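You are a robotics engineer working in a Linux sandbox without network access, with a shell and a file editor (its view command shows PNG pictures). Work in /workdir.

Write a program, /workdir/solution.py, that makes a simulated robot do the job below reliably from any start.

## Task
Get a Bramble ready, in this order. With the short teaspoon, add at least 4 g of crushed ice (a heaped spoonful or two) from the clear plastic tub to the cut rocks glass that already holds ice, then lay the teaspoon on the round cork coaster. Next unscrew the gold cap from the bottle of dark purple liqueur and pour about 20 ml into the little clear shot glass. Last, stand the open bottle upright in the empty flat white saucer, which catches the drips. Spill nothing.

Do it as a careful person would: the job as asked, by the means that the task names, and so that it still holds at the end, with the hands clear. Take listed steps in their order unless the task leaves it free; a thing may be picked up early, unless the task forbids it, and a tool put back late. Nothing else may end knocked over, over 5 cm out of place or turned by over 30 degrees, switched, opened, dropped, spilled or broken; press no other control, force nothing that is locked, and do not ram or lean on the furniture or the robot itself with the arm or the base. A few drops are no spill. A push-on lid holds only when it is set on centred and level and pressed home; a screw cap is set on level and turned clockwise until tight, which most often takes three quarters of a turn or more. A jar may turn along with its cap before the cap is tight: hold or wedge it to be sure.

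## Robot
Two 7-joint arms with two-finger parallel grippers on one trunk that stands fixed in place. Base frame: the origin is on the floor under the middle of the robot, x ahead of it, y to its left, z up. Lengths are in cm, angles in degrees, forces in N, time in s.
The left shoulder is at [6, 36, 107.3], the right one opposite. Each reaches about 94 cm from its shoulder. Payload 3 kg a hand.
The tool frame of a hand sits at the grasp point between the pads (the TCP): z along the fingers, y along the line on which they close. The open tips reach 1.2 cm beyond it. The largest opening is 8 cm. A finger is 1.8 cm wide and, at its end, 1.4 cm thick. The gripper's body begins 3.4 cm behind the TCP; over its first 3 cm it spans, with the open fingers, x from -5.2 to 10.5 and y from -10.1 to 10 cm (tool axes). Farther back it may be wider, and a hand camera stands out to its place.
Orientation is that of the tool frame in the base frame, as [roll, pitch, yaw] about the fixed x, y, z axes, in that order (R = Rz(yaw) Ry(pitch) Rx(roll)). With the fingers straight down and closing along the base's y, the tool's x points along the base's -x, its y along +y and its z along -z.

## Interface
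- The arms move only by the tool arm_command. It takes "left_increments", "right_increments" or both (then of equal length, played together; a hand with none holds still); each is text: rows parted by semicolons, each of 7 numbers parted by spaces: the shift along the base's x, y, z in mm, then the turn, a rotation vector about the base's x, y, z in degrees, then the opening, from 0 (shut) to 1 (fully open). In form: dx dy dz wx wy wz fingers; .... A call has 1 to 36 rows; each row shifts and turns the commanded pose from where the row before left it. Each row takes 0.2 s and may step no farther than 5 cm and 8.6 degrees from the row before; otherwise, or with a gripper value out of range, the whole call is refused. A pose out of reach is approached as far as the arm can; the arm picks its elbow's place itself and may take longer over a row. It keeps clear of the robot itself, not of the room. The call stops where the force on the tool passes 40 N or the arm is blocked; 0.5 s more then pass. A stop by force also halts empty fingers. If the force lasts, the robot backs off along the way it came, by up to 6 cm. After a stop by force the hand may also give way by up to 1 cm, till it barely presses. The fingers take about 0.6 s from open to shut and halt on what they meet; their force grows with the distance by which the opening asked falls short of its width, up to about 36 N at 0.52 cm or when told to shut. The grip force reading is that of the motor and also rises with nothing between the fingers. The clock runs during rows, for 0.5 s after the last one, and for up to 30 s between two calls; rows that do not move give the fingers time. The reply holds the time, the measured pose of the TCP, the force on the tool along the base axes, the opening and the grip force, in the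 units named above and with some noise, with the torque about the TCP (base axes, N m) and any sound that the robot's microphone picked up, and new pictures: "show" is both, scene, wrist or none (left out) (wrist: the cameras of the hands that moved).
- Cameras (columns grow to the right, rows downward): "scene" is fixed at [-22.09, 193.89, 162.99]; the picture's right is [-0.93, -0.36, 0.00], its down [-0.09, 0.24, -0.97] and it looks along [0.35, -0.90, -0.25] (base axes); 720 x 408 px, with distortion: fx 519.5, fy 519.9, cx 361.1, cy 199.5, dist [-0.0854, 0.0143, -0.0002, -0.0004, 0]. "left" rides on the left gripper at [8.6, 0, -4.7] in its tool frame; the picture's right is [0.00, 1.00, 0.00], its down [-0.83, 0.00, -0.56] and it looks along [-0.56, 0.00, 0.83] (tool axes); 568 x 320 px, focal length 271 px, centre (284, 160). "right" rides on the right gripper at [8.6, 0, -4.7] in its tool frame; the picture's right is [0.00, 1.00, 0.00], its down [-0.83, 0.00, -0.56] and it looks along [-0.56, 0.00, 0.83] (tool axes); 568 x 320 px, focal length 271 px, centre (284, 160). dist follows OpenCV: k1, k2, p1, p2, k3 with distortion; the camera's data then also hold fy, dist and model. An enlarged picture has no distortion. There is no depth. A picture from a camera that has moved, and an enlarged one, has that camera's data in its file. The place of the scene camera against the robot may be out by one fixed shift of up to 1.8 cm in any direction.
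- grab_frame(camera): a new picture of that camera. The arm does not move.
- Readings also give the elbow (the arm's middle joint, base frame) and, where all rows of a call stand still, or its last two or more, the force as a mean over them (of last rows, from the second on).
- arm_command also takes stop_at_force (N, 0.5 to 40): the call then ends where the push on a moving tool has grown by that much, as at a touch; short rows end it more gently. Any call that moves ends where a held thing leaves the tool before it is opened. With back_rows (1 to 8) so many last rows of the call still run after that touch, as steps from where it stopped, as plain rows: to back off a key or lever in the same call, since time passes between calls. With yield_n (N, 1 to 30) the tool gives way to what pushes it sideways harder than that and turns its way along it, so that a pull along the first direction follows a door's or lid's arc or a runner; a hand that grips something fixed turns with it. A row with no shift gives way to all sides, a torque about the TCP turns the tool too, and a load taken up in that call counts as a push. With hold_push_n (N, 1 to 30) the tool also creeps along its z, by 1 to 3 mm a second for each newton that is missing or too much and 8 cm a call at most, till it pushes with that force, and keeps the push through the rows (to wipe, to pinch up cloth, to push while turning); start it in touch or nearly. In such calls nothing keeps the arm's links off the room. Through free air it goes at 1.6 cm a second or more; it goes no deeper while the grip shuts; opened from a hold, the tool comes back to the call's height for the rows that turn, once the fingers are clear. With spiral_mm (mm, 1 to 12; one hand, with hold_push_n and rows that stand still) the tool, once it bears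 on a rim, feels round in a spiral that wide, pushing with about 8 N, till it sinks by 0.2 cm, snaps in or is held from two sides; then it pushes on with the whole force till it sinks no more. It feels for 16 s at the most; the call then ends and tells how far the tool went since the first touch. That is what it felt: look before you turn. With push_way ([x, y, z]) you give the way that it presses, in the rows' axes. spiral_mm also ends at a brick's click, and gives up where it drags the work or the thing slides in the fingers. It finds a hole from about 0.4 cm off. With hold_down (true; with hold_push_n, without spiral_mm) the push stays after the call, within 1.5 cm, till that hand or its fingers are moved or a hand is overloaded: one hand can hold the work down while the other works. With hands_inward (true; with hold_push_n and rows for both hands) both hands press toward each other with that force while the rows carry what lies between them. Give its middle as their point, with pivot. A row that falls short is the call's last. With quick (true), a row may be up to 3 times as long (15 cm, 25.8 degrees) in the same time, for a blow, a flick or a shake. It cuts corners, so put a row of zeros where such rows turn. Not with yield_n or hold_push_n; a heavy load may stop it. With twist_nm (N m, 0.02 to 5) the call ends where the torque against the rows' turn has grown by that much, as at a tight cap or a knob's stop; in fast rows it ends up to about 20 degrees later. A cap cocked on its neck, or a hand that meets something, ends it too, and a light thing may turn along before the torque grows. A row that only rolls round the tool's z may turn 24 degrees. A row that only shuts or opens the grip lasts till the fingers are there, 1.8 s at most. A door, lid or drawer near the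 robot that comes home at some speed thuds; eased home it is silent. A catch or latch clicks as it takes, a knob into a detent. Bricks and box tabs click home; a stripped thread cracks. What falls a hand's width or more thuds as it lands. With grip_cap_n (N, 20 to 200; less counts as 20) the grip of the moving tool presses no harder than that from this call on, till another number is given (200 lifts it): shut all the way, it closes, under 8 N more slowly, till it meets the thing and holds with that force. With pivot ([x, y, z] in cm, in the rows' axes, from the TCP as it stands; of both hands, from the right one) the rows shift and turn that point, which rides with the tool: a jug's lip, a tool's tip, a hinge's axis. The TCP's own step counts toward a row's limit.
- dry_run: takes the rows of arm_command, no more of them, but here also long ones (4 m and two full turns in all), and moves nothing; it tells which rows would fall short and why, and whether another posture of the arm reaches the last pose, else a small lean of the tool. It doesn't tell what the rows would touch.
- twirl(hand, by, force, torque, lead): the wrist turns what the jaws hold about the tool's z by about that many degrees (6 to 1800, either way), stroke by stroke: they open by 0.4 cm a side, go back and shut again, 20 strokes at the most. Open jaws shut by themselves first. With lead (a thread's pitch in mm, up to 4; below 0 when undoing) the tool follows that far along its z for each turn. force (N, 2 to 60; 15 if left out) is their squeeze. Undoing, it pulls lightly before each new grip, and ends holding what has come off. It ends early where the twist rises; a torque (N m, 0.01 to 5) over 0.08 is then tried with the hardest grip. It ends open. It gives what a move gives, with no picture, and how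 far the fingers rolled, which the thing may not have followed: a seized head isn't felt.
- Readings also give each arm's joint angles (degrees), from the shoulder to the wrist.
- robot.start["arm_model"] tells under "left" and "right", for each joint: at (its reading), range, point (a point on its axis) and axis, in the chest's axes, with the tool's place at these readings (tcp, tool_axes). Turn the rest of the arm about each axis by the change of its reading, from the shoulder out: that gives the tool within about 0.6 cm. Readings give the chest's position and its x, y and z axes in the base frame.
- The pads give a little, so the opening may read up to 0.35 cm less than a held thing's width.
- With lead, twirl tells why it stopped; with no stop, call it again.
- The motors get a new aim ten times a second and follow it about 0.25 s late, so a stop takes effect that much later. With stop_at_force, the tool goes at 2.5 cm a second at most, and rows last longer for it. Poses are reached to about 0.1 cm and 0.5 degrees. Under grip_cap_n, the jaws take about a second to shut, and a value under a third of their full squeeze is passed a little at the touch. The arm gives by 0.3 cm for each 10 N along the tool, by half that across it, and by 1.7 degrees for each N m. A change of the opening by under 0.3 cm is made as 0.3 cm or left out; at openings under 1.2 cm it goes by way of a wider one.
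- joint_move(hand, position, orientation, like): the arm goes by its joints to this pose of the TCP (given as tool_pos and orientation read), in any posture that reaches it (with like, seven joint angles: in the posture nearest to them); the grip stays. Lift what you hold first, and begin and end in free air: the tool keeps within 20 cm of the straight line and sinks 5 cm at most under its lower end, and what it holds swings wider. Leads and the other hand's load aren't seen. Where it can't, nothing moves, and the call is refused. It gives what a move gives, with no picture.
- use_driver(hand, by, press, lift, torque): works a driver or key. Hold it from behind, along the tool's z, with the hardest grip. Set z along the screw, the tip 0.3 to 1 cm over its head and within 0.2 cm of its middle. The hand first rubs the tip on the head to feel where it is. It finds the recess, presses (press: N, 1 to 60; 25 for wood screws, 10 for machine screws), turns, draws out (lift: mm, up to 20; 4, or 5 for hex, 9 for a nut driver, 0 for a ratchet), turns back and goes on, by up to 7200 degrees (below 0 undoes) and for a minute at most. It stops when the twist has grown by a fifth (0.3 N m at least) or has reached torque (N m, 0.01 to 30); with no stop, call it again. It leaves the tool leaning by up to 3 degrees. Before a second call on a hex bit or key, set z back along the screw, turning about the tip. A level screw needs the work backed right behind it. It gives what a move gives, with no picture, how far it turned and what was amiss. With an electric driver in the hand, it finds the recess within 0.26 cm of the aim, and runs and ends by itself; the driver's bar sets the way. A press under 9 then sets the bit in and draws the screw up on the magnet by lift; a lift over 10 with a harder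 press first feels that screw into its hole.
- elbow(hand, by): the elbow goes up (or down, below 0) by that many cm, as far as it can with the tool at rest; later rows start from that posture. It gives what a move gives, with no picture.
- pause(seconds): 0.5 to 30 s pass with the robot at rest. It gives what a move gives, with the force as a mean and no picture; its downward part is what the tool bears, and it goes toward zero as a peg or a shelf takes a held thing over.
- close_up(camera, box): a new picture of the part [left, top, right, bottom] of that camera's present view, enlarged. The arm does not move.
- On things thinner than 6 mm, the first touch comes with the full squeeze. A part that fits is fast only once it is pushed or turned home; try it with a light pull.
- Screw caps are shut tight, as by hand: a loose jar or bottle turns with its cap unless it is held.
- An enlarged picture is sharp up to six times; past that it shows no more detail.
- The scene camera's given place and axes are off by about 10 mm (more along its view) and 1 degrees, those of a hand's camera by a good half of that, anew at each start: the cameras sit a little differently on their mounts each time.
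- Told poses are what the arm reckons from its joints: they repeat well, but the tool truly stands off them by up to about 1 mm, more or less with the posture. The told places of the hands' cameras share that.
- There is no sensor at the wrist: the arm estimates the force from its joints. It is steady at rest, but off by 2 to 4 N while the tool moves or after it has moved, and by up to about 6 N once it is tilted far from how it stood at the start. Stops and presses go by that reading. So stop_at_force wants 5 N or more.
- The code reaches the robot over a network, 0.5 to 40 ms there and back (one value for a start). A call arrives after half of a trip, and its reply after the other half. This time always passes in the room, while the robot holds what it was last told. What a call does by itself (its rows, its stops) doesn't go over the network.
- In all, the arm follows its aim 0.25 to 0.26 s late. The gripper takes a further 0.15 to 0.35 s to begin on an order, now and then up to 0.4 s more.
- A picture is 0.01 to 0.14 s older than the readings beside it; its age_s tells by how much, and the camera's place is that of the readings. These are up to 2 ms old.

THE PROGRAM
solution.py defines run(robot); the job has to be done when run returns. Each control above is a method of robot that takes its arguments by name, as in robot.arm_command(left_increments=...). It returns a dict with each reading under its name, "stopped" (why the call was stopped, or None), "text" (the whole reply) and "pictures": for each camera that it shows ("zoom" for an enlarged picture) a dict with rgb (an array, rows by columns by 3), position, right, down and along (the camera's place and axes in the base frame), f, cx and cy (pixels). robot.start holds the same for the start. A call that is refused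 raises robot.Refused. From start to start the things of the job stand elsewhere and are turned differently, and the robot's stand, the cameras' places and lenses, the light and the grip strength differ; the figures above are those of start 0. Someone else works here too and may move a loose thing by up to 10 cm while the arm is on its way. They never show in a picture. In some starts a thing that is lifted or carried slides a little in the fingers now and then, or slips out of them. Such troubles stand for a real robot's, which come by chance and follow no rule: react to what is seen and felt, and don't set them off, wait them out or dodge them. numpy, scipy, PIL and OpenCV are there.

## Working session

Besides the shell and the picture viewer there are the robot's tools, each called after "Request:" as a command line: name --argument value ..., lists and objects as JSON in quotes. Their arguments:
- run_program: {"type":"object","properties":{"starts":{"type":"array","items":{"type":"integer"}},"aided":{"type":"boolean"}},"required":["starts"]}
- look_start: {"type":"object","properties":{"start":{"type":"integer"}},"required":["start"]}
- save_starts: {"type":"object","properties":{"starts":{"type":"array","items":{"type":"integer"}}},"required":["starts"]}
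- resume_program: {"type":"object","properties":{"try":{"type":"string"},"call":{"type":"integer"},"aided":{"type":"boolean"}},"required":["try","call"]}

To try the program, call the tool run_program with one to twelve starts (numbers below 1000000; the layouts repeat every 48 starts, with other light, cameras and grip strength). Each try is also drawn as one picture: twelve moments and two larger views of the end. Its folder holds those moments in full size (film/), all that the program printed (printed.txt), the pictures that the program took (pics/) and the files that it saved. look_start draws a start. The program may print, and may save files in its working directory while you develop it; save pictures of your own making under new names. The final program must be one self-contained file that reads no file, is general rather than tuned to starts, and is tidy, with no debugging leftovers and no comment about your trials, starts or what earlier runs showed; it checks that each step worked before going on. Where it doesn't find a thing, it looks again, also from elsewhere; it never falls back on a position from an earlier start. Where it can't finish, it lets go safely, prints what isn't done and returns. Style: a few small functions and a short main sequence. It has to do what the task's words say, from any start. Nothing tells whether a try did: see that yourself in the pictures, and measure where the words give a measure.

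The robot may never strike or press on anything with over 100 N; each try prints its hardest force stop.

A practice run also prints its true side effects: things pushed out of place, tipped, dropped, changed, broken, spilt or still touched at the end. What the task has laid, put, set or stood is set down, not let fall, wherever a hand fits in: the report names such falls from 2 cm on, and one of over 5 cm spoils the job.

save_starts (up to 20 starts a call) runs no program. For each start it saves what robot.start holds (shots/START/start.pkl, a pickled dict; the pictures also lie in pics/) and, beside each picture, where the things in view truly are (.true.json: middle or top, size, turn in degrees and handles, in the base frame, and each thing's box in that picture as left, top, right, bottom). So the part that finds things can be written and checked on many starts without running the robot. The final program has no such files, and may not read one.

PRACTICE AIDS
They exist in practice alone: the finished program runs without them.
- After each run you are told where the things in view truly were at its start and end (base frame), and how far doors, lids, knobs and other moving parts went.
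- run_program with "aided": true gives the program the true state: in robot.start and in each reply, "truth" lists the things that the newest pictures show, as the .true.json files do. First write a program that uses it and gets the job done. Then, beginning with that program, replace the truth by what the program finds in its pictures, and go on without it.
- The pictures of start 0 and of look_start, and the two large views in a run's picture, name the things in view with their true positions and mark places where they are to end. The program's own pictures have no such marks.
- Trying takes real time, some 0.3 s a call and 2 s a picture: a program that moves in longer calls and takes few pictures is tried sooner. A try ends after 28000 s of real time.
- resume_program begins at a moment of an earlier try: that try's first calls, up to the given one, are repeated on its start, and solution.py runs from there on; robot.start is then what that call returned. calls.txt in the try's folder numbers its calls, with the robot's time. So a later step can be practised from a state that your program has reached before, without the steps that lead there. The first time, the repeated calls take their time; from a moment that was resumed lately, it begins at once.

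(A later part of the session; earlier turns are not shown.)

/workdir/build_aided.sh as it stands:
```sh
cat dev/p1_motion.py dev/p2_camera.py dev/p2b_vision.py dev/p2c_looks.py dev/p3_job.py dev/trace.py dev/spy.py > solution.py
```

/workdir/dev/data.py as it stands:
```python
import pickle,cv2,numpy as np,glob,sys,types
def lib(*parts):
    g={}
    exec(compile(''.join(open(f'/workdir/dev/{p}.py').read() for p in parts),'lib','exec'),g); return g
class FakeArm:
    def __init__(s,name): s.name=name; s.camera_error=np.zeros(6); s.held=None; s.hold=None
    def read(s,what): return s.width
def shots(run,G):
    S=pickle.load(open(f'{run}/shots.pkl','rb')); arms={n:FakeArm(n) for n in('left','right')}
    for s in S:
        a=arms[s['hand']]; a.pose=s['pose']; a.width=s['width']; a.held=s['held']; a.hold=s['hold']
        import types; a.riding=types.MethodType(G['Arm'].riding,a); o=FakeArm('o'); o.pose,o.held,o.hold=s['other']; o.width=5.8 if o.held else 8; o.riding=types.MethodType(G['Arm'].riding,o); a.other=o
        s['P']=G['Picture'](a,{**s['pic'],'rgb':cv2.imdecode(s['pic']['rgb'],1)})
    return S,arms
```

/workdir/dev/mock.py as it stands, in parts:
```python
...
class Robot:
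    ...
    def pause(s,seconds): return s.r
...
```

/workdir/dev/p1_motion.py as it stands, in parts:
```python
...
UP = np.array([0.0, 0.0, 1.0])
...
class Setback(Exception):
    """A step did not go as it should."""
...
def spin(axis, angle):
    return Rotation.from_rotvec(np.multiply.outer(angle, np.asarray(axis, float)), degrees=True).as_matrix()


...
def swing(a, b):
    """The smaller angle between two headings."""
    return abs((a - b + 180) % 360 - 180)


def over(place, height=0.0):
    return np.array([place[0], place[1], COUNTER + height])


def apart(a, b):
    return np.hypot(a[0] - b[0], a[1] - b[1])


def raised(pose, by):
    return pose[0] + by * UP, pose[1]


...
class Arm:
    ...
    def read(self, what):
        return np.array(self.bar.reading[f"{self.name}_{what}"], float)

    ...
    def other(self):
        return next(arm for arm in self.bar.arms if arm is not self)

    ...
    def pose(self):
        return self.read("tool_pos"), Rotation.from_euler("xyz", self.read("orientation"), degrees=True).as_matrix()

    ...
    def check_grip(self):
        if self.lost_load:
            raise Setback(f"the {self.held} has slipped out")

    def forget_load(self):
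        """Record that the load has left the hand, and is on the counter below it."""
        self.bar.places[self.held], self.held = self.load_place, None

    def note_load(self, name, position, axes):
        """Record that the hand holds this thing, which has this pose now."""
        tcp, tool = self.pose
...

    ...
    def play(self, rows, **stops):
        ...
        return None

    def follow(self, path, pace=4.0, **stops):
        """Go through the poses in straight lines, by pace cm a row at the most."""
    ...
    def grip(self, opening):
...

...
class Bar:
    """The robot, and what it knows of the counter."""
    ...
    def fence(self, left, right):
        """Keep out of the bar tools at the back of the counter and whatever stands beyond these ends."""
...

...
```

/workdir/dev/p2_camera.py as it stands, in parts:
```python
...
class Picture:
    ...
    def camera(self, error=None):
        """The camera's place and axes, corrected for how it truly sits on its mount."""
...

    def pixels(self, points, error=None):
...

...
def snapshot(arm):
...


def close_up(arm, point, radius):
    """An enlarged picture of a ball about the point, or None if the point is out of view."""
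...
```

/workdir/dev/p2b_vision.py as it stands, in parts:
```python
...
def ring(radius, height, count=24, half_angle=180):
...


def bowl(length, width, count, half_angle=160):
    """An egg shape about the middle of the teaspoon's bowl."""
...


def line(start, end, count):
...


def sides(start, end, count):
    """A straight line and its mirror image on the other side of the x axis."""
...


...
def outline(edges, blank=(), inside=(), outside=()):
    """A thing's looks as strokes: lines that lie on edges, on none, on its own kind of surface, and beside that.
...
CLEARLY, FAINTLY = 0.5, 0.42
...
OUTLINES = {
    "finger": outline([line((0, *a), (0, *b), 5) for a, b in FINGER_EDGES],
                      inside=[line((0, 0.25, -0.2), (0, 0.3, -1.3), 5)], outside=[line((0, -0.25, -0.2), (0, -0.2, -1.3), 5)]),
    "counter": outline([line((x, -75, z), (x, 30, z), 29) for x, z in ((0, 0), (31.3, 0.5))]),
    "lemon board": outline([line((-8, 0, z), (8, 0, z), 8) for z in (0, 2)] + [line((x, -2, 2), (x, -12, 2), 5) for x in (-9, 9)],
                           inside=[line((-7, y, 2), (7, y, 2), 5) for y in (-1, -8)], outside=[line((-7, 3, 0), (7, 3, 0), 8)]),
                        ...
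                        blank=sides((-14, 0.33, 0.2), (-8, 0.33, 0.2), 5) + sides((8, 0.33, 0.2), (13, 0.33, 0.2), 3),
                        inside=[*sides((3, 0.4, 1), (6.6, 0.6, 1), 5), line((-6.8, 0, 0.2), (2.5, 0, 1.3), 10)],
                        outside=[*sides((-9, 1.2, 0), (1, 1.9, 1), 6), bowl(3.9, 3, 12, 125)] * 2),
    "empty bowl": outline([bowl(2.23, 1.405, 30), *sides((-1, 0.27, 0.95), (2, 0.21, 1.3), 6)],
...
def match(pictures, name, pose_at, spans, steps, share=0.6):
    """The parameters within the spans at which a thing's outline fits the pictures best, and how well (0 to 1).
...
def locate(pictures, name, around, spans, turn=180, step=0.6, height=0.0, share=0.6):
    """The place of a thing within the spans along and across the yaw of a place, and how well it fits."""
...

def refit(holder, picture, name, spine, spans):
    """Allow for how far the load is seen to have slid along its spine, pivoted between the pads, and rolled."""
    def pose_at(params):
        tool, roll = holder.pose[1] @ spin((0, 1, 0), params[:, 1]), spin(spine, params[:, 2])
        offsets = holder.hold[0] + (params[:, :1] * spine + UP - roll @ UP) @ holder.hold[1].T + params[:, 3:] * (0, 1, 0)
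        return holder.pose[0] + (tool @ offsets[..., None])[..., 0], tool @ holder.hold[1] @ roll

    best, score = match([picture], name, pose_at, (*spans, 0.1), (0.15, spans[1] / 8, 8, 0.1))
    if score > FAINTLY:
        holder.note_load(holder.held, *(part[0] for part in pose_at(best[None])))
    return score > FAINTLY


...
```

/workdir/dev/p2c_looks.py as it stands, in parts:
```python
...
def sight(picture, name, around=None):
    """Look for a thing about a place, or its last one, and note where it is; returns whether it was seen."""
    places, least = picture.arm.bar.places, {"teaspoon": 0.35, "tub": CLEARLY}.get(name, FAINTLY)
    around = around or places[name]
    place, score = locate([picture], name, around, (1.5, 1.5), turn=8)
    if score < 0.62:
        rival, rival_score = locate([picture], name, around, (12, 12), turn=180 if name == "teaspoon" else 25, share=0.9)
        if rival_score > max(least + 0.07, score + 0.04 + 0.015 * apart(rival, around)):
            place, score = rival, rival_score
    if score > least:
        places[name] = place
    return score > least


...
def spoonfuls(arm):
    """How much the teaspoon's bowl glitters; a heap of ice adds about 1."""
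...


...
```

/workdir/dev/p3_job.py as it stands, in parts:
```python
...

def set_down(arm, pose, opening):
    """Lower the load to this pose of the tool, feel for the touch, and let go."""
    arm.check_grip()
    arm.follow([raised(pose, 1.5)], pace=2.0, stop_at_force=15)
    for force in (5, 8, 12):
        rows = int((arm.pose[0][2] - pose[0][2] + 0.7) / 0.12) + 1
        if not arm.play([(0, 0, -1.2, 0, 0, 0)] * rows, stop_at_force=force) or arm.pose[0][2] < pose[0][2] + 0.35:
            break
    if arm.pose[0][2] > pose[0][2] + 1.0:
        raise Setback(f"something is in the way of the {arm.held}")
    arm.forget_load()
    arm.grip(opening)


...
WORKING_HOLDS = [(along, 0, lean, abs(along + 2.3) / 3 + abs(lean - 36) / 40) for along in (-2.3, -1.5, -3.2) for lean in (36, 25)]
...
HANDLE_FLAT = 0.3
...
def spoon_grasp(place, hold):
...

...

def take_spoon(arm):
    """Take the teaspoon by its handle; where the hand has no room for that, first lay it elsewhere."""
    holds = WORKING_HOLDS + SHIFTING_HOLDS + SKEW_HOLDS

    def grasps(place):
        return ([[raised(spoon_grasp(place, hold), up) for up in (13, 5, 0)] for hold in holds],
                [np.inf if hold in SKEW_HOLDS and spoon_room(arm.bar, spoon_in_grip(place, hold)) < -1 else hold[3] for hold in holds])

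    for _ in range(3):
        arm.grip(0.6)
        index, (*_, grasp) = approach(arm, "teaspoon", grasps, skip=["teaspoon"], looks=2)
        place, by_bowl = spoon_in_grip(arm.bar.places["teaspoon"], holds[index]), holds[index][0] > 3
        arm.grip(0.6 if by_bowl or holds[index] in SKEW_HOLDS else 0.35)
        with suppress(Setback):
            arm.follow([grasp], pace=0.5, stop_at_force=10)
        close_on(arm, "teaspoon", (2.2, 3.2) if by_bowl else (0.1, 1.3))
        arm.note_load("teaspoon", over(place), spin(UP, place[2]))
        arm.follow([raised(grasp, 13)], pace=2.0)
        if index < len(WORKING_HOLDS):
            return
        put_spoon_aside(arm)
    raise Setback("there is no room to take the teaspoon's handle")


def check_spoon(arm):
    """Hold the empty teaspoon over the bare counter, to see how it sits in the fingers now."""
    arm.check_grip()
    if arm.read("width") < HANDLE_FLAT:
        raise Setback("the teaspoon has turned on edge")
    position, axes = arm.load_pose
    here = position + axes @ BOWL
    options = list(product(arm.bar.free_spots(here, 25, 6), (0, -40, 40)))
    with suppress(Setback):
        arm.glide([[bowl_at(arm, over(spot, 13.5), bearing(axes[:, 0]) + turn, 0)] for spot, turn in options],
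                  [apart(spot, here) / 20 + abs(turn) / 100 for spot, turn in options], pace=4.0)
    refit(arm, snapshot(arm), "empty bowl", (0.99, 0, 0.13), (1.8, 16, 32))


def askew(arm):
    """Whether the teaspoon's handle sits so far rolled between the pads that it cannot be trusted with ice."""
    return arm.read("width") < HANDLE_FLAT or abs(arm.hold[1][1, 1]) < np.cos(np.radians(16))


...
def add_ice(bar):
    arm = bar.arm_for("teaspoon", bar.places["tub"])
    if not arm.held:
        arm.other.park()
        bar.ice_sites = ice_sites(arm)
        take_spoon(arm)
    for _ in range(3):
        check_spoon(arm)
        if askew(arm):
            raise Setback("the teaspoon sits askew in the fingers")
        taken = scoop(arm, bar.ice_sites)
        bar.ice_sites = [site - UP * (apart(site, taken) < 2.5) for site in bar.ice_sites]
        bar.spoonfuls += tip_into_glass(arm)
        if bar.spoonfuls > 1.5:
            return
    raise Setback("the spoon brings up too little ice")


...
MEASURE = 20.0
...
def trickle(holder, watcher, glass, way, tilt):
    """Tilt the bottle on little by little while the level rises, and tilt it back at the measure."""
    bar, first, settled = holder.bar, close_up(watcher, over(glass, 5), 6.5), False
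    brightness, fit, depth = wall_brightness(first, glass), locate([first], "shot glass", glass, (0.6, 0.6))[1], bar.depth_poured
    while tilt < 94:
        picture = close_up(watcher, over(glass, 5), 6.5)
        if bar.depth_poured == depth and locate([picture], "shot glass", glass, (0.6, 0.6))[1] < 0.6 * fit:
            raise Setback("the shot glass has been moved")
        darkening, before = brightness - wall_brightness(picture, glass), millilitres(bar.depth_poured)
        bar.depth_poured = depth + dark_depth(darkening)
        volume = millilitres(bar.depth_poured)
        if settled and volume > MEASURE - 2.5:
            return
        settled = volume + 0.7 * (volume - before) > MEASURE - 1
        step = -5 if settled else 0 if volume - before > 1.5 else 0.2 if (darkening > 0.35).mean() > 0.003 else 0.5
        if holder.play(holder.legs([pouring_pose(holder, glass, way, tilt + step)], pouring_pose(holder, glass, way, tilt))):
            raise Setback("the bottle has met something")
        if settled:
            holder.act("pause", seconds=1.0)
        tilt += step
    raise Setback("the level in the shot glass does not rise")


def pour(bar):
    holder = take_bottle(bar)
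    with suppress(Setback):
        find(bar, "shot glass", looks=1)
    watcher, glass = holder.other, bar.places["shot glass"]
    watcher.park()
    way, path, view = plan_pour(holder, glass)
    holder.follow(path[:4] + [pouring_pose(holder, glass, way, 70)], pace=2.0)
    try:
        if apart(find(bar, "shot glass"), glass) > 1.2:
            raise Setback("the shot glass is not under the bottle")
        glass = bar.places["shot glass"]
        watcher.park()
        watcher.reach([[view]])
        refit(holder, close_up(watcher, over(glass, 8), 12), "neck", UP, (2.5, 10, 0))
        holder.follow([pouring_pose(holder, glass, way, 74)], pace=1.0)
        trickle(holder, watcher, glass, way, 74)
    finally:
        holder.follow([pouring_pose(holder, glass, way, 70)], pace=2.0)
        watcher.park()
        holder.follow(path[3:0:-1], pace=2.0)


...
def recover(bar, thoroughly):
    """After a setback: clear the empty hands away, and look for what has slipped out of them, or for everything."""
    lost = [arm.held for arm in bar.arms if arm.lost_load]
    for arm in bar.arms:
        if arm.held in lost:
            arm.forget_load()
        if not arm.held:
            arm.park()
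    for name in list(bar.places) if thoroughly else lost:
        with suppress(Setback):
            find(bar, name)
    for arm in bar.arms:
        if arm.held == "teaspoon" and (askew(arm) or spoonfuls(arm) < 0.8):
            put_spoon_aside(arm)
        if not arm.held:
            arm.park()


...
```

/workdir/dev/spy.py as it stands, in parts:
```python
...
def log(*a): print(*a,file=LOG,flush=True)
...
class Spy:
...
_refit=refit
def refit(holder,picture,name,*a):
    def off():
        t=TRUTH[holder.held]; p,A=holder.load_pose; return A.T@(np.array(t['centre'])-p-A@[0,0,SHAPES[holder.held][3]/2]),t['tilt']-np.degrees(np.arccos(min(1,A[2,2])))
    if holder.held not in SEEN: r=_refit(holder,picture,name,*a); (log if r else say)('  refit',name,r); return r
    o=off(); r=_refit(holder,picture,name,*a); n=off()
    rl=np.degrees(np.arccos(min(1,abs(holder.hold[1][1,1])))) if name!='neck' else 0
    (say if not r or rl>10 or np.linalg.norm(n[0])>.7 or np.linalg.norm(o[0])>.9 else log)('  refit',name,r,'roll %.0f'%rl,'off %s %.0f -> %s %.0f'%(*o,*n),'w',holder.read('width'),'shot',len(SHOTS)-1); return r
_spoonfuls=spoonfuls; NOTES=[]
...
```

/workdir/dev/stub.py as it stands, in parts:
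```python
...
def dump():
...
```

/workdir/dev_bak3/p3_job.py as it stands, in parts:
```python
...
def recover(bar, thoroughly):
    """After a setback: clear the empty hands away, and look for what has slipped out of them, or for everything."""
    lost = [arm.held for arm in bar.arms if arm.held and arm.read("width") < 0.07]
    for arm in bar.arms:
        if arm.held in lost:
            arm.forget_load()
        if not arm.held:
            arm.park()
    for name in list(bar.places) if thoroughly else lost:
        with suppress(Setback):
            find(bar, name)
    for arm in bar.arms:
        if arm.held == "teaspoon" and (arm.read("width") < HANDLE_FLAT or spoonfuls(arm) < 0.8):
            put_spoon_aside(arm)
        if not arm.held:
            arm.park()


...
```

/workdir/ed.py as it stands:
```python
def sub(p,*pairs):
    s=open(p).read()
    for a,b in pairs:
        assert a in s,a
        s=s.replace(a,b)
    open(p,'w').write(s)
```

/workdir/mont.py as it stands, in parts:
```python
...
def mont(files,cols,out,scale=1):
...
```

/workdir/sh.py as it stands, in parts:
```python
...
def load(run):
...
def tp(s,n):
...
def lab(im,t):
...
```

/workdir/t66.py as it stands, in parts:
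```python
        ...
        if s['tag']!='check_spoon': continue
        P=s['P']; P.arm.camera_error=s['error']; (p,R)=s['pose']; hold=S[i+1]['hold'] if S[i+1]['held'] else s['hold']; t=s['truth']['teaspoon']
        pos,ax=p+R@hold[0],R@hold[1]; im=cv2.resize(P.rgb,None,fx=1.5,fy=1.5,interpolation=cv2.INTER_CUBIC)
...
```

View /workdir/v/a.png

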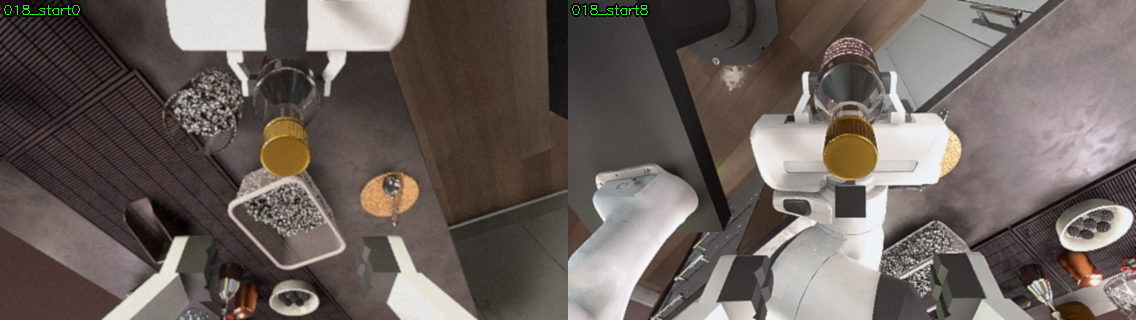

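```bash
cd /workdir && sed -i "s/hold=S\[i+1\]\['hold'\] if S\[i+1\]\['held'\] else s\['hold'\]/hold=S[i+1]['hold'] if i+1<len(S) and S[i+1]['held'] else s['hold']/" t66.py && python3 t66.py 023_start11
```

```text
(no output)
```

View /workdir/v/a.png

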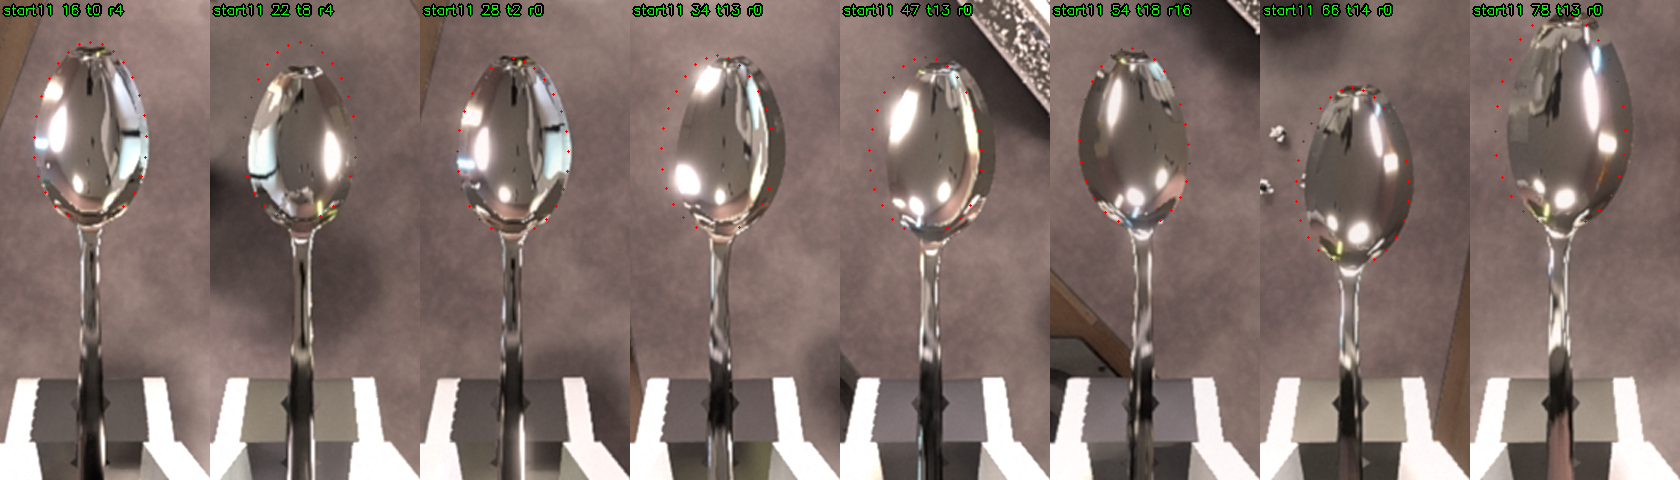

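```bash
cd /workdir && cat > t64.py <<'E'
from sh import *
import pickle
run=sys.argv[1]; S,_=load(run); s=S[int(sys.argv[2])]; print(s['call'],s['time'],s['who'][-4:],s['hand'])
pickle.dump({**{k:s[k] for k in('hold','held','other','places','edge','error','call','hand')},'start':int(run.split('start')[1])},open(f'/workdir/v/state.pkl','wb'))
E
python3 t64.py 023_start11 53
cat > dev/e10.py <<'E'


import pickle
def resumed(robot):
    s=pickle.load(open('/workdir/v/state.pkl','rb')); st=pickle.load(open('/workdir/shots/%d/start.pkl'%s['start'],'rb'))
    class R:
        start={**st}; Refused=robot.Refused
        def __getattr__(s,n): return getattr(robot,n)
    bar=Bar(R()); bar.reading=robot.pause(seconds=0.5); arm=[a for a in bar.arms if a.name==s['hand']][0]
    arm.camera_error,arm.held,arm.hold=s['error'],s['held'],s['hold']; arm.other.held,arm.other.hold=s['other'][1:]
    for a in bar.arms: a.opening=0.0 if a.held else float(a.read('width'))/8
    bar.places=s['places']; bar.edge=s['edge']; bar.fence(-60,80)
    return bar,arm
def truth(arm,name):
    r=arm.bar.robot.grab_frame(camera=arm.name); t=[t for t in r['truth'] if t['name']==name]
    return (t[0]['centre'],t[0]['yaw'],t[0]['tilt']) if t else None
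E
cat > dev/e11.py <<'E'
def run(robot):
    bar,arm=resumed(robot); place=bar.places['teaspoon']; print(truth(arm,'teaspoon'))
    hold=(-5.5,0,36,0); pose=spoon_grasp(place,hold)
    arm.grip(0.0); arm.follow([raised(pose,1.2)],pace=2.0)
    print(arm.play([(0,0,-1.2,0,0,0)]*14,stop_at_force=6),arm.pose[0]-pose[0],arm.read('contact_force')); print(truth(arm,'teaspoon'))
    arm.follow([raised(pose,2)]); print(truth(arm,'teaspoon'))
    g=spoon_grasp(place,WORKING_HOLDS[0]); arm.opening=.35; arm.follow([raised(g,2)]); arm.grip(.35); arm.follow([g],pace=.5,stop_at_force=10); arm.grip(0); arm.follow([raised(g,5)]); print(truth(arm,'teaspoon'),arm.read('width'))
E
cat dev/p1_motion.py dev/p2_camera.py dev/p2b_vision.py dev/p2c_looks.py dev/p3_job.py dev/e10.py dev/e11.py > solution.py
```

```text
314 433.1 ['persist', 'add_ice', 'take_spoon', 'approach'] left
```

Request:
resume_program --try "023_start11" --call 314 --aided true

```text
start 11: the program ran to its end; ended at 439 s after 14 calls; force stops 0; side effects: teaspoon is still touched; picture: runs/024_start11/film.png
truly, at the start (base frame, cm): teaspoon middle [53.0, 10.8, 90.7], turned 109.0 degrees; ice tub middle [72.0, 20.0, 94.3], turned 90.0 degrees; cut rocks glass middle [68.2, -4.4, 94.8], turned 164.0 degrees; spare coaster middle [59.9, 36.7, 90.3], turned 90.0 degrees; blackberry liqueur bottle middle [70.3, -19.1, 101.1], turned 57.0 degrees; shot glass middle [57.6, -12.5, 93.0], turned 145.0 degrees; lemon slice dish middle [64.1, -35.6, 90.9], turned -118.0 degrees; lid middle [70.3, -19.1, 111.6], turned 57.0 degrees
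truly, at the end (base frame, cm): teaspoon middle [55.9, 14.8, 95.8], turned 56.0 degrees; ice tub middle [72.0, 20.0, 94.3], turned 90.0 degrees; cut rocks glass middle [68.2, -4.4, 94.8], turned 164.0 degrees; spare coaster middle [59.9, 36.7, 90.3], turned 90.0 degrees; blackberry liqueur bottle middle [70.3, -19.1, 101.1], turned 57.0 degrees; shot glass middle [57.6, -12.5, 93.0], turned 145.0 degrees; lemon slice dish middle [64.1, -35.6, 90.9], turned -118.0 degrees; lid middle [70.3, -19.1, 111.6], turned 57.0 degrees; bar mat middle [93.8, 13.0, 90.5], turned 90.0 degrees; ice scoop middle [97.3, 17.8, 93.3], turned -96.0 degrees; stemmed bell jigger middle [93.5, 32.3, 97.3], turned 90.0 degrees
truly, parts that move: top bar drawer unit drawer slides from 0 (shut) to 475 (open) mm: 0 at the start, 0 to 0 on the way, 0 at the end
([54.8, 15.1, 90.7], 69.0, 18)
stopped in row 14 (left hand): the force on the tool changed by as much as was asked; the commanded pose now lies on the row's line, as far along as the tool got [ 0.04273513 -0.04150599  0.02307692] [-1.8 -2.7  5.2]
([54.6, 15.1, 90.7], 69.0, 4)
([54.6, 15.1, 90.7], 69.0, 5)
([55.9, 14.8, 95.8], 56.0, 92) 0.17
```

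```bash
cd /workdir && cat > t60.py <<'E'
from sh import *
import re
ims=[]
for run in sorted(r.split('/')[-2] for r in glob.glob('runs/0[2]*/shots.pkl')):
    if run<'023': continue
    I=re.findall(r'refit neck .* shot (\d+)',open(f'runs/{run}/log.txt').read())
    if not I: continue
    S,_=load(run); s=S[int(I[0])]; P=s['P']; P.arm.camera_error=s['error']; (p,R),_,hold=s['other']
    def pose_at(params):
        tool = R @ spin((0, 1, 0), params[:, 1])
        offsets = hold[0] + params[:, :1] * (hold[1] @ UP) + params[:, 2:] * (0, 1, 0)
        return p + (tool @ offsets[..., None])[..., 0], tool @ hold[1]
    b,sc=match([P],'neck',pose_at,(2.5,10,.1),(.15,1.25,.1)); b0,s0=match([P],'neck',pose_at,(.3,1,.3),(.15,1,.1))
    pos,ax=p+R@hold[0],R@hold[1]; c=pos+ax@(0,0,19); d=np.linalg.norm(c-P.camera()[0]); x,y=P.pixels(c); r=int(7*P.focal/d)
    print(run,P.rgb.shape,'dist %.0f'%d,b,'%.2f'%sc,'unchanged',b0,'%.2f'%s0)
    im=P.rgb.copy()
    for col,bb in(((255,0,0),b),((0,255,0),b0)):
        q,A=[v[0] for v in pose_at(bb[None])]
        for u,v in P.pixels(q+np.vstack([ring(1.15,22.3,12),ring(1.55,20.4,12)])@A.T): cv2.circle(im,(int(u+.5),int(v+.5)),1,col,-1)
    im=cv2.resize(cv2.getRectSubPix(im,(2*r,2*r),(float(x),float(y))),(400,400),interpolation=cv2.INTER_CUBIC); ims.append(lab(im,run))
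mont(ims,4,'v/a.png')
E
python3 t60.py
```

```text
023_start10 (320, 568, 3) dist 30 [  2.33 -10.14   0.16] 0.44 unchanged [-0.15 -0.33 -0.3 ] 0.43
023_start13 (320, 568, 3) dist 21 [-0.35  1.11 -0.16] 0.61 unchanged [-0.4   1.33 -0.27] 0.61
023_start21 (320, 568, 3) dist 30 [ 0.1   0.   -0.06] 0.48 unchanged [ 0.1   0.   -0.06] 0.48
023_start26 (320, 568, 3) dist 23 [ 0.    0.83 -0.11] 0.60 unchanged [-0.03  0.89 -0.18] 0.60
023_start28 (320, 568, 3) dist 24 [ 0.28 -0.83 -0.08] 0.73 unchanged [ 0.25 -0.78 -0.07] 0.73
023_start4 (320, 568, 3) dist 23 [-0.1   1.25  0.01] 0.60 unchanged [-0.08  1.22  0.02] 0.60
023_start6 (320, 568, 3) dist 23 [-0.12  1.81 -0.06] 0.59 unchanged [0.07 0.56 0.28] 0.59
```

View /workdir/v/a.png

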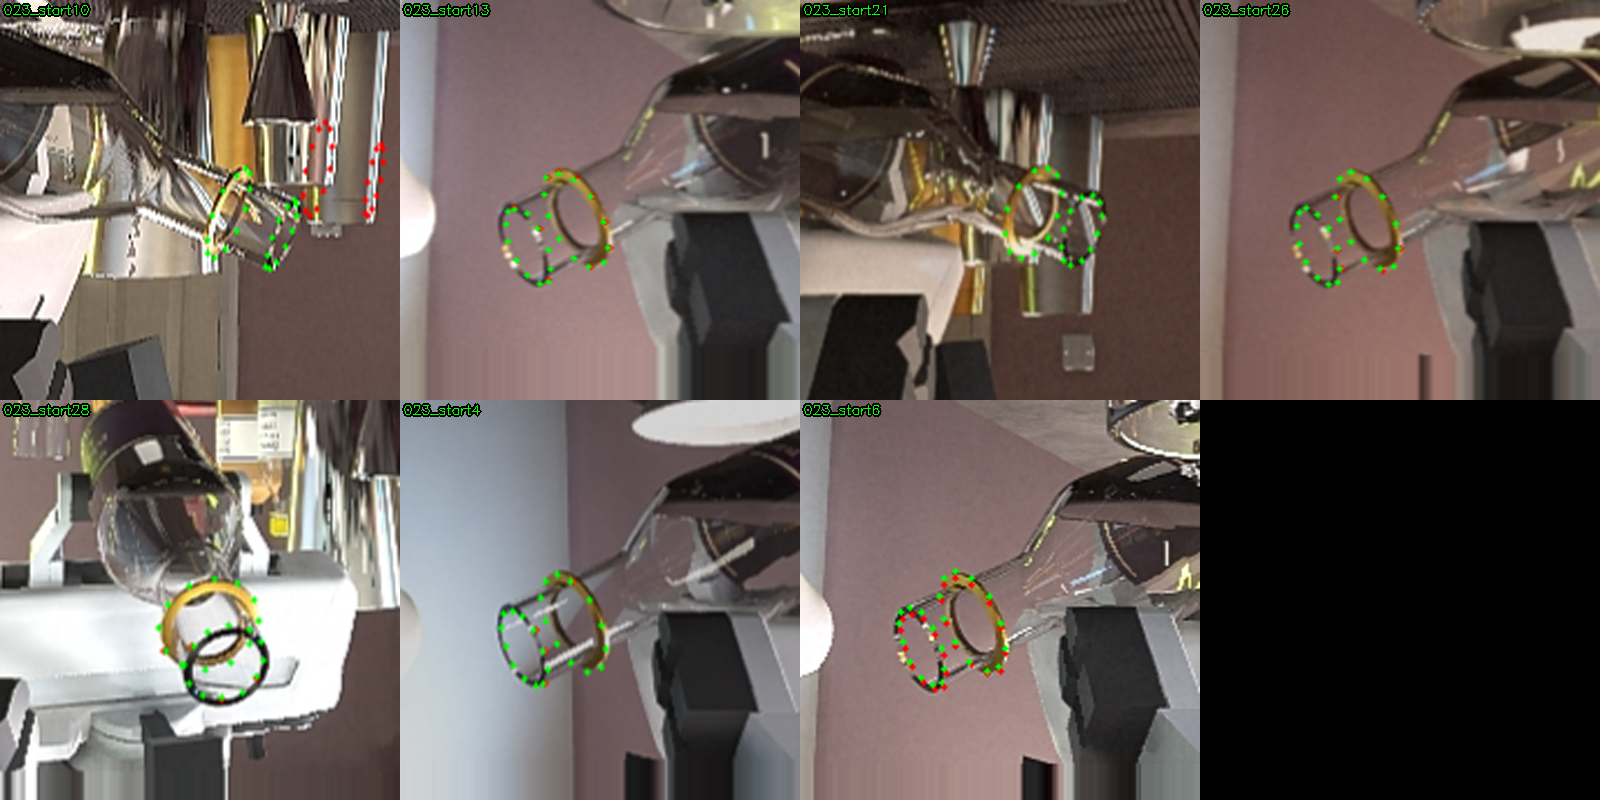

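```bash
cd /workdir && grep -h "sight teaspoon" runs/023*/log.txt | cut -c1-90 | awk '{print $6,$7,$8}' | tr '\n' ';'; cat > t67.py <<'E'
from sh import *
ims=[]
for a in sys.argv[1:]:
    run,i=a.split(':'); S,_=load(run); s=S[int(i)]; P=s['P']; P.arm.camera_error=s['error']; pl=tp(s,'teaspoon'); f,sc=locate([P],'teaspoon',pl,(2.5,1),turn=6); t,s2=locate([P],'teaspoon',pl,(0,0),turn=0)
    k=2; im=cv2.resize(P.rgb,None,fx=k,fy=k,interpolation=cv2.INTER_CUBIC)
    for col,q in (((0,255,0),pl),((255,0,0),f)):
        O=OUTLINES['teaspoon']
        for (x,y),e in zip(P.pixels(over(q)+O[:3].T@spin(UP,q[2]).T),O[6]):
            if e>0: cv2.circle(im,(int(k*(x+.5)),int(k*(y+.5))),1,col,-1)
    x,y=P.pixels(over(pl,.7))*k; print(a,'%.2f true %.2f'%(sc,s2))
    ims.append(lab(cv2.getRectSubPix(im,(400,520),(float(x),float(y))),a))
mont(ims,4,'v/a.png')
E
python3 t67.py 023_start26:12 023_start26:13 023_start26:18 023_start26:19
```

```text
0.1/1 ['0.04', '0.46'];0.1/1 ['0.59', '0.59'];0.1/0 ['0.67'] shot;0.1/0 ['0.60', '0.60'];0.0/0 ['0.65'] shot;0.1/1 ['0.55', '0.55'];0.8/1 ['0.46', '0.46'];1.4/4 ['0.05', '0.51'];0.6/3 ['0.58', '0.58'];0.1/1 ['0.61', '0.61'];0.6/4 ['0.56', '0.56'];0.1/1 ['0.61', '0.61'];0.1/2 ['0.61', '0.61'];0.1/0 ['0.65'] shot;0.3/2 ['0.60', '0.60'];0.1/1 ['0.60', '0.60'];0.3/1 ['0.56', '0.56'];0.0/1 ['0.61', '0.61'];0.2/3 ['0.59', '0.59'];0.1/2 ['0.32', '0.52'];0.1/3 ['0.51', '0.51'];0.2/3 ['0.56', '0.56'];0.1/0 ['0.55', '0.55'];0.3/2 ['0.58', '0.58'];0.2/2 ['0.60', '0.60'];0.2/3 ['0.61', '0.61'];0.2/3 ['0.56', '0.56'];0.1/1 ['0.01', '0.56'];0.2/1 ['0.59', '0.59'];0.2/1 ['0.57', '0.57'];0.1/1 ['0.61', '0.61'];0.3/0 ['0.01', '0.58'];0.2/1 ['0.65'] shot;0.2/0 ['0.68'] shot;0.2/0 ['0.46', '0.33'];0.8/5 ['0.04', '0.44'];1.9/4 ['0.38', '0.38'];1.6/0 ['0.48', '0.46'];0.5/3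 ['0.18', '0.54'];2.0/0 ['0.48', '0.48'];1.7/0 ['0.56', '0.56'];0.2/4 ['0.45', '0.50'];0.5/0 ['0.56', '0.56'];0.4/0 ['0.57', '0.57'];0.1/0 ['0.58', '0.58'];0.2/0 ['0.64'] shot;0.1/0 ['0.58', '0.58'];0.2/1 ['0.33', '0.63'];0.2/2 ['0.67'] shot;0.2/0 ['0.67'] shot;0.1/1 ['0.54', '0.54'];0.3/2 ['0.05', '0.50'];0.1/3 ['0.53', '0.53'];0.4/1 ['0.56', '0.56'];0.2/1 ['0.61', '0.61'];0.2/0 ['0.62'] shot;0.1/1 ['0.62'] shot;0.0/0 ['0.04', '0.57'];0.1/0 ['0.57', '0.57'];0.0/0 ['0.64'] shot;0.2/2 ['0.60', '0.60'];0.0/1 ['0.60', '0.60'];0.1/2 ['0.37', '0.37'];023_start26:12 0.38 true 0.28
023_start26:13 0.61 true 0.55
023_start26:18 0.54 true 0.43
023_start26:19 0.56 true 0.43
```

View /workdir/v/a.png

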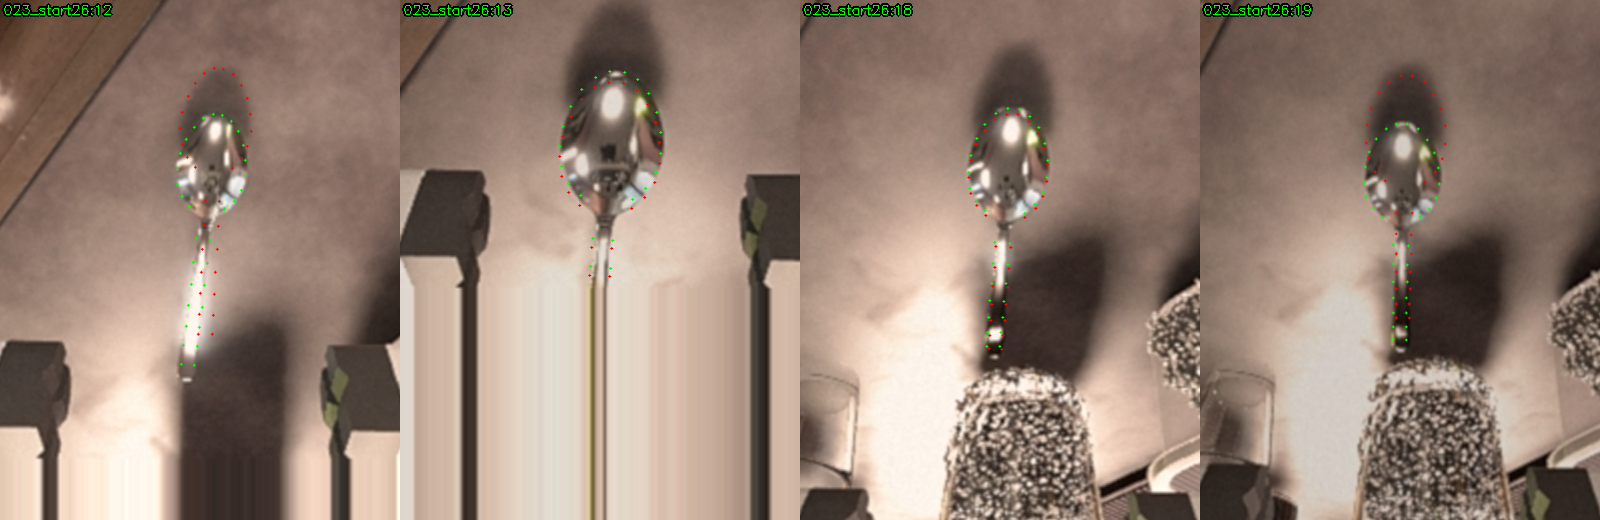

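```bash
cd /workdir && cat > t68.py <<'E'
from sh import *
import pickle,os,re
def dataset():
    D=[]
    for run in sorted(r.split('/')[-2] for r in glob.glob('runs/0[12]*/shots.pkl')):
        if run<'019': continue
        I=[int(i) for i in re.findall(r'sight teaspoon .* shot (\d+)',open(f'runs/{run}/log.txt').read())]
        S,_=load(run)
        for i in I:
            s=S[i]
            if 'teaspoon' in s['seen'] and s['truth']['teaspoon']['centre'][2]<91.5 and not (run=='020_start10' and i>40) and not (run=='023_start11' and i>50): D.append((run,i,s))
    return D
D=dataset(); print(len(D))
E_=[bowl(2.25, 1.42, 18), *sides((-6.8, 0.33, 0.2), (2, 0.3, 1.3), 7)]
B_=sides((-14, 0.33, 0.2), (-8, 0.33, 0.2), 5) + sides((8, 0.33, 0.2), (13, 0.33, 0.2), 3)
I_=[*sides((3, 0.4, 1), (6.6, 0.6, 1), 5), line((-6.8, 0, 0.2), (2.5, 0, 1.3), 10)]
O_=[*sides((-9, 1.2, 0), (1, 1.9, 1), 6), bowl(3.9, 3, 12, 125)] * 2
V={'old':outline(E_,B_,I_,O_),
 'sh':outline(E_,B_,I_,O_+sides((0.4,0.9,1.1),(1.9,1.0,1.1),4)),
 'rim':outline(E_,B_,[bowl(2.0,1.15,12,130),I_[-1]],O_+sides((0.4,0.9,1.1),(1.9,1.0,1.1),4)),
 'rim2':outline(E_,B_,[bowl(2.1,1.25,18,120),I_[-1]],O_+sides((0.4,0.9,1.1),(1.9,1.0,1.1),3)),
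 'rim3':outline(E_,B_,[bowl(2.1,1.25,18,120),I_[-1]],O_),
}
rng=np.random.default_rng(1); off=rng.uniform(-1,1,(len(D),3))*(1.2,.8,4)
for v in sys.argv[1:]:
    OUTLINES['teaspoon']=V[v]; R=[]
    for (run,i,s),o in zip(D,off):
        P=s['P']; P.arm.camera_error=s['error']; t=tp(s,'teaspoon'); g=(*(over(t)+spin(UP,t[2])@(o[0],o[1],0))[:2],t[2]+o[2])
        f,sc=locate([P],'teaspoon',g,(2.4,1.2),turn=8); R.append((apart(f,t),swing(f[2],t[2]),sc))
    R=np.array(R); print(v,'miss>.6',(R[:,0]>.6).sum(),'>1',(R[:,0]>1).sum(),'mean',R.mean(0),'score pct',np.percentile(R[:,2],(0,5,25,50)),[(D[k][0][2:],D[k][1],R[k].round(2).tolist()) for k in np.nonzero(R[:,0]>1)[0]],flush=True)
E
export OMP_NUM_THREADS=1; time (python3 t68.py old sh rim3 & python3 t68.py rim rim2; wait)
```

```text
173
old miss>.6 18 >1 9 mean [0.27 1.34 0.56] score pct [0.37 0.45 0.52 0.57] [('9_start11', 8, [1.62, 4.88, 0.51]), ('0_start11', 8, [1.55, 2.97, 0.52]), ('0_start12', 14, [1.52, 2.22, 0.45]), ('0_start12', 15, [1.43, 0.65, 0.37]), ('0_start6', 15, [1.23, 1.84, 0.67]), ('3_start11', 8, [1.66, 3.01, 0.5]), ('3_start26', 12, [1.87, 3.58, 0.38]), ('3_start26', 18, [1.98, 0.65, 0.48]), ('3_start26', 19, [1.7, 0.14, 0.55])]
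173
rim miss>.6 9 >1 2 mean [0.22 1.48 0.56] score pct [0.37 0.44 0.51 0.56] [('0_start6', 15, [1.23, 1.84, 0.68]), ('3_start26', 19, [1.7, 0.14, 0.46])]
sh miss>.6 13 >1 3 mean [0.23 1.41 0.55] score pct [0.34 0.43 0.5  0.55] [('0_start12', 14, [1.42, 0.06, 0.4]), ('0_start6', 15, [1.23, 1.84, 0.66]), ('3_start26', 19, [1.7, 0.14, 0.47])]
rim2 miss>.6 8 >1 2 mean [0.2  1.31 0.58] score pct [0.39 0.47 0.54 0.58] [('0_start6', 15, [1.23, 1.84, 0.72]), ('3_start26', 19, [1.77, 0.14, 0.5])]
rim3 miss>.6 9 >1 2 mean [0.2  1.35 0.59] score pct [0.4  0.49 0.55 0.6 ] [('0_start6', 15, [1.23, 1.84, 0.72]), ('3_start26', 19, [1.77, 0.14, 0.56])]
real	1m24.904s
user	2m23.160s
sys	0m2.747s
```

```bash
cd /workdir && python3 - <<'E'
from ed import sub
sub('t68.py',("}\nrng",""" 'r4':outline(E_,B_,[bowl(2.1,1.25,26,120),I_[-1]],O_+sides((0.4,0.9,1.1),(1.9,1.0,1.1),4)),
 'r5':outline(E_,B_,[bowl(2.1,1.25,22,100),I_[-1]],O_+sides((0.9,0.9,1.1),(2.0,0.9,1.1),5)),
 'r6':outline(E_+[line((-7,-.3,.2),(-7,.3,.2),2)],B_,[bowl(2.1,1.25,22,110),I_[-1]],O_+sides((0.4,0.9,1.1),(1.9,1.0,1.1),4)+[line((-7.7,0,0.1),(-9,0,0.1),3)]),
 'r7':outline(E_,B_,[bowl(2.1,1.25,22,110),I_[-1]],O_[:3]+[bowl(3.1,2.2,16,135)]+O_[:2]+sides((0.4,0.9,1.1),(1.9,1.0,1.1),4)),
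}
rng"""))
E
export OMP_NUM_THREADS=1; time (python3 t68.py r4 r5 & python3 t68.py r6 r7; wait)
```

```text
173
r6 miss>.6 7 >1 2 mean [0.2  1.24 0.57] score pct [0.41 0.46 0.53 0.58] [('0_start6', 15, [1.23, 1.83, 0.72]), ('3_start26', 19, [1.77, 1.31, 0.44])]
173
r4 miss>.6 7 >1 2 mean [0.2  1.32 0.59] score pct [0.41 0.49 0.55 0.6 ] [('0_start6', 15, [1.23, 1.84, 0.73]), ('3_start26', 19, [1.77, 0.14, 0.49])]
r7 miss>.6 7 >1 2 mean [0.19 1.22 0.57] score pct [0.42 0.48 0.53 0.57] [('0_start6', 15, [1.19, 1.84, 0.7]), ('3_start26', 19, [1.77, 0.14, 0.48])]
r5 miss>.6 5 >1 1 mean [0.19 1.27 0.58] score pct [0.41 0.48 0.54 0.59] [('0_start6', 15, [1.23, 1.84, 0.71])]
real	1m14.104s
user	2m22.946s
sys	0m2.260s
```

```bash
cd /workdir && cat t55.py t48.py; python3 - <<'E'
from ed import sub
sub('dev/p2b_vision.py',
('''inside=[*sides((3, 0.4, 1), (6.6, 0.6, 1), 5), line((-6.8, 0, 0.2), (2.5, 0, 1.3), 10)],
                        outside=[*sides((-9, 1.2, 0), (1, 1.9, 1), 6), bowl(3.9, 3, 12, 125)] * 2),''',
'''inside=[bowl(2.1, 1.25, 22, 100), line((-6.8, 0, 0.2), (2.5, 0, 1.3), 10)],
                        outside=[*sides((-9, 1.2, 0), (1, 1.9, 1), 6), bowl(3.9, 3, 12, 125)] * 2 + sides((0.9, 0.9, 1.1), (2, 0.9, 1.1), 5)),'''),
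('''def refit(holder, picture, name, spine, spans):
    """Allow for how far the load is seen to have slid along its spine, pivoted between the pads, and rolled."""
    def pose_at(params):
        tool, roll = holder.pose[1] @ spin((0, 1, 0), params[:, 1]), spin(spine, params[:, 2])
        offsets = holder.hold[0] + (params[:, :1] * spine + UP - roll @ UP) @ holder.hold[1].T + params[:, 3:] * (0, 1, 0)
        return holder.pose[0] + (tool @ offsets[..., None])[..., 0], tool @ holder.hold[1] @ roll

    best, score = match([picture], name, pose_at, (*spans, 0.1), (0.15, spans[1] / 8, 8, 0.1))
    if score > FAINTLY:
        holder.note_load(holder.held, *(part[0] for part in pose_at(best[None])))
    return score > FAINTLY
''','''def refit(holder, picture, name, spine, spans, margin):
    """Allow for a load that has slid along its spine and pivoted between the pads; far only if that fits better by the margin."""
    def pose_at(params):
        tool = holder.pose[1] @ spin((0, 1, 0), params[:, 1])
        offsets = holder.hold[0] + params[:, :1] * (holder.hold[1] @ spine) + params[:, 2:] * (0, 1, 0)
        return holder.pose[0] + (tool @ offsets[..., None])[..., 0], tool @ holder.hold[1]

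    near, far = (match([picture], name, pose_at, (*limits, 0.2), (0.15, limits[1] / 8, 0.1)) for limits in ((0.3, 2), spans))
    best, score = far if far[1] > near[1] + margin else near
    if score > FAINTLY:
        holder.note_load(holder.held, *(part[0] for part in pose_at(best[None])))
'''))
sub('dev/p2c_looks.py',
('''around, (1.5, 1.5), turn=8)''','''around, (2, 1.5), turn=8)'''),
('''    if score > least:
        places[name] = place
    return score > least
''','''    if score > least:
        places[name] = place
    return score > least or score > least - 0.11 and apart(place, places[name]) < 0.6
'''))
sub('dev/p3_job.py',
('''def set_down(arm, pose, opening):
    """Lower the load to this pose of the tool, feel for the touch, and let go."""
    arm.check_grip()
    arm.follow([raised(pose, 1.5)], pace=2.0, stop_at_force=15)
    for force in (5, 8, 12):
        rows = int((arm.pose[0][2] - pose[0][2] + 0.7) / 0.12) + 1
        if not arm.play([(0, 0, -1.2, 0, 0, 0)] * rows, stop_at_force=force) or arm.pose[0][2] < pose[0][2] + 0.35:
            break
    if arm.pose[0][2] > pose[0][2] + 1.0:
        raise Setback(f"something is in the way of the {arm.held}")
    arm.forget_load()
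''','''def touch_down(arm, pose):
    """Lower the tool to about this pose, feeling for the touch."""
    arm.follow([raised(pose, 1.5)], pace=2.0, stop_at_force=15)
    for force in (5, 8, 12):
        rows = int((arm.pose[0][2] - pose[0][2] + 0.7) / 0.12) + 1
        if not arm.play([(0, 0, -1.2, 0, 0, 0)] * rows, stop_at_force=force) or arm.pose[0][2] < pose[0][2] + 0.35:
            break
    if arm.pose[0][2] > pose[0][2] + 1.0:
        raise Setback(f"something is in the way of the {arm.name} hand")


def set_down(arm, pose, opening):
    arm.check_grip()
    touch_down(arm, pose)
    arm.forget_load()
'''),
('''def take_spoon(arm):''','''def press_level(arm, place, hold):
    """Press on the end of the teaspoon's handle: a spoon that lies rolled would turn on edge between the pads."""
    arm.grip(0.0)
    touch_down(arm, spoon_grasp(place, (-5.3, *hold[1:])))
    arm.follow([raised(arm.pose, 1.5), raised(spoon_grasp(place, hold), 2.5)], pace=2.0)


def take_spoon(arm):'''),
('''        arm.grip(0.6 if by_bowl''','''        if index < len(WORKING_HOLDS):
            press_level(arm, place, holds[index])
        arm.grip(0.6 if by_bowl'''),
('''"empty bowl", (0.99, 0, 0.13), (1.8, 16, 32))


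def askew(arm):
    """Whether the teaspoon's handle sits so far rolled between the pads that it cannot be trusted with ice."""
    return arm.read("width") < HANDLE_FLAT or abs(arm.hold[1][1, 1]) < np.cos(np.radians(16))
''','''"empty bowl", (1, 0, 0.15), (2.0, 16), 0.02)
'''),
('''        if askew(arm):
            raise Setback("the teaspoon sits askew in the fingers")
''',''),
('(askew(arm) or spoonfuls(arm) < 0.8)','(arm.read("width") < HANDLE_FLAT or spoonfuls(arm) < 0.8)'),
('refit(holder, close_up(watcher, over(glass, 8), 12), "neck", UP, (2.5, 10, 0))','refit(holder, snapshot(watcher), "neck", UP, (2.5, 10), 0.15)'),
('if settled and volume > MEASURE - 2.5:','if settled and volume > MEASURE - 3.5:'),
('(volume - before) > MEASURE - 1','(volume - before) > MEASURE'))
sub('dev/spy.py',
("""    if holder.held not in SEEN: r=_refit(holder,picture,name,*a); (log if r else say)('  refit',name,r); return r
    o=off(); r=_refit(holder,picture,name,*a); n=off()""","""    h=holder.hold
    if holder.held not in SEEN: _refit(holder,picture,name,*a); r=h is not holder.hold; (log if r else say)('  refit',name,r); return r
    o=off(); _refit(holder,picture,name,*a); r=h is not holder.hold; n=off()"""),
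("rl=np.degrees(np.arccos(min(1,abs(holder.hold[1][1,1])))) if name!='neck' else 0\n    (say if not r or rl>10 or","(say if not r or abs(n[1])>7 or"),("'roll %.0f'%rl,",""))
E
```

```text
from sh import *
from t48 import sightings
import types
L=sightings(first=sys.argv[1]); bad=0
for nm,n,s in L:
    if n not in s['seen'] or s['tag']=='pour': continue
    P=s['P']; P.arm.bar=types.SimpleNamespace(places=dict(s['places'])); P.arm.camera_error=s['error']; t=tp(s,n)
    res=[]
    for k,(r,a) in enumerate([(0,0),(2.5,40),(5,170),(9,280)]):
        P.arm.bar.places[n]=(*(over(t)+r*toward(a+len(nm)*50+s['call']))[:2],t[2]+(3 if r else 0))
        ok=sight(P,n); d=apart(P.arm.bar.places[n],t)
        res.append('-' if not ok else 'ok' if d<1 else 'WRONG%.0f'%d)
    if any(x!='ok' for x in res): print(nm,n,s['tag'],s['held'],res,flush=True)
print(len(L))
from sh import *
import re
def sightings(pat='runs/0[12]*/shots.pkl',first='018'):
    L=[]
    for run in sorted(r.split('/')[-2] for r in glob.glob(pat)):
        if run<first: continue
        S,arms=load(run)
        for n,i in re.findall(r'sight (.*?) (?:left|right) .* shot (\d+)',open(f'runs/{run}/log.txt').read()): L.append((f'{run[1:3]}/{run[9:]}/{i}',n,S[int(i)]))
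    return L
if __name__=='__main__':
    L=sightings()
    for nm,n,s in L:
        if n=='shot glass' and s['other'][1]=='bottle':
            pl=tp(s,n); P=s['P']; eye=P.camera()[0]; d=eye-over(pl,3); down=np.degrees(np.arctan2(d[2],np.hypot(*d[:2])))
            q,sc=locate([P],n,pl,(1.5,1.5),8); r,rs=locate([P],n,pl,(13,13))
            f=[locate([P],n,(*(over(pl)+6*toward(bearing(d)+k))[:2],0),(1.5,1.5),8)[1] for k in (0,60,90,120,180,240,270,300)]
            print(nm,'dist %.0f down %.0f'%(np.linalg.norm(d),down),'true %.2f err %.1f'%(sc,apart(q,pl)),'rival %.2f at %.1f'%(rs,apart(r,pl)),'wrong',np.array(f))
```

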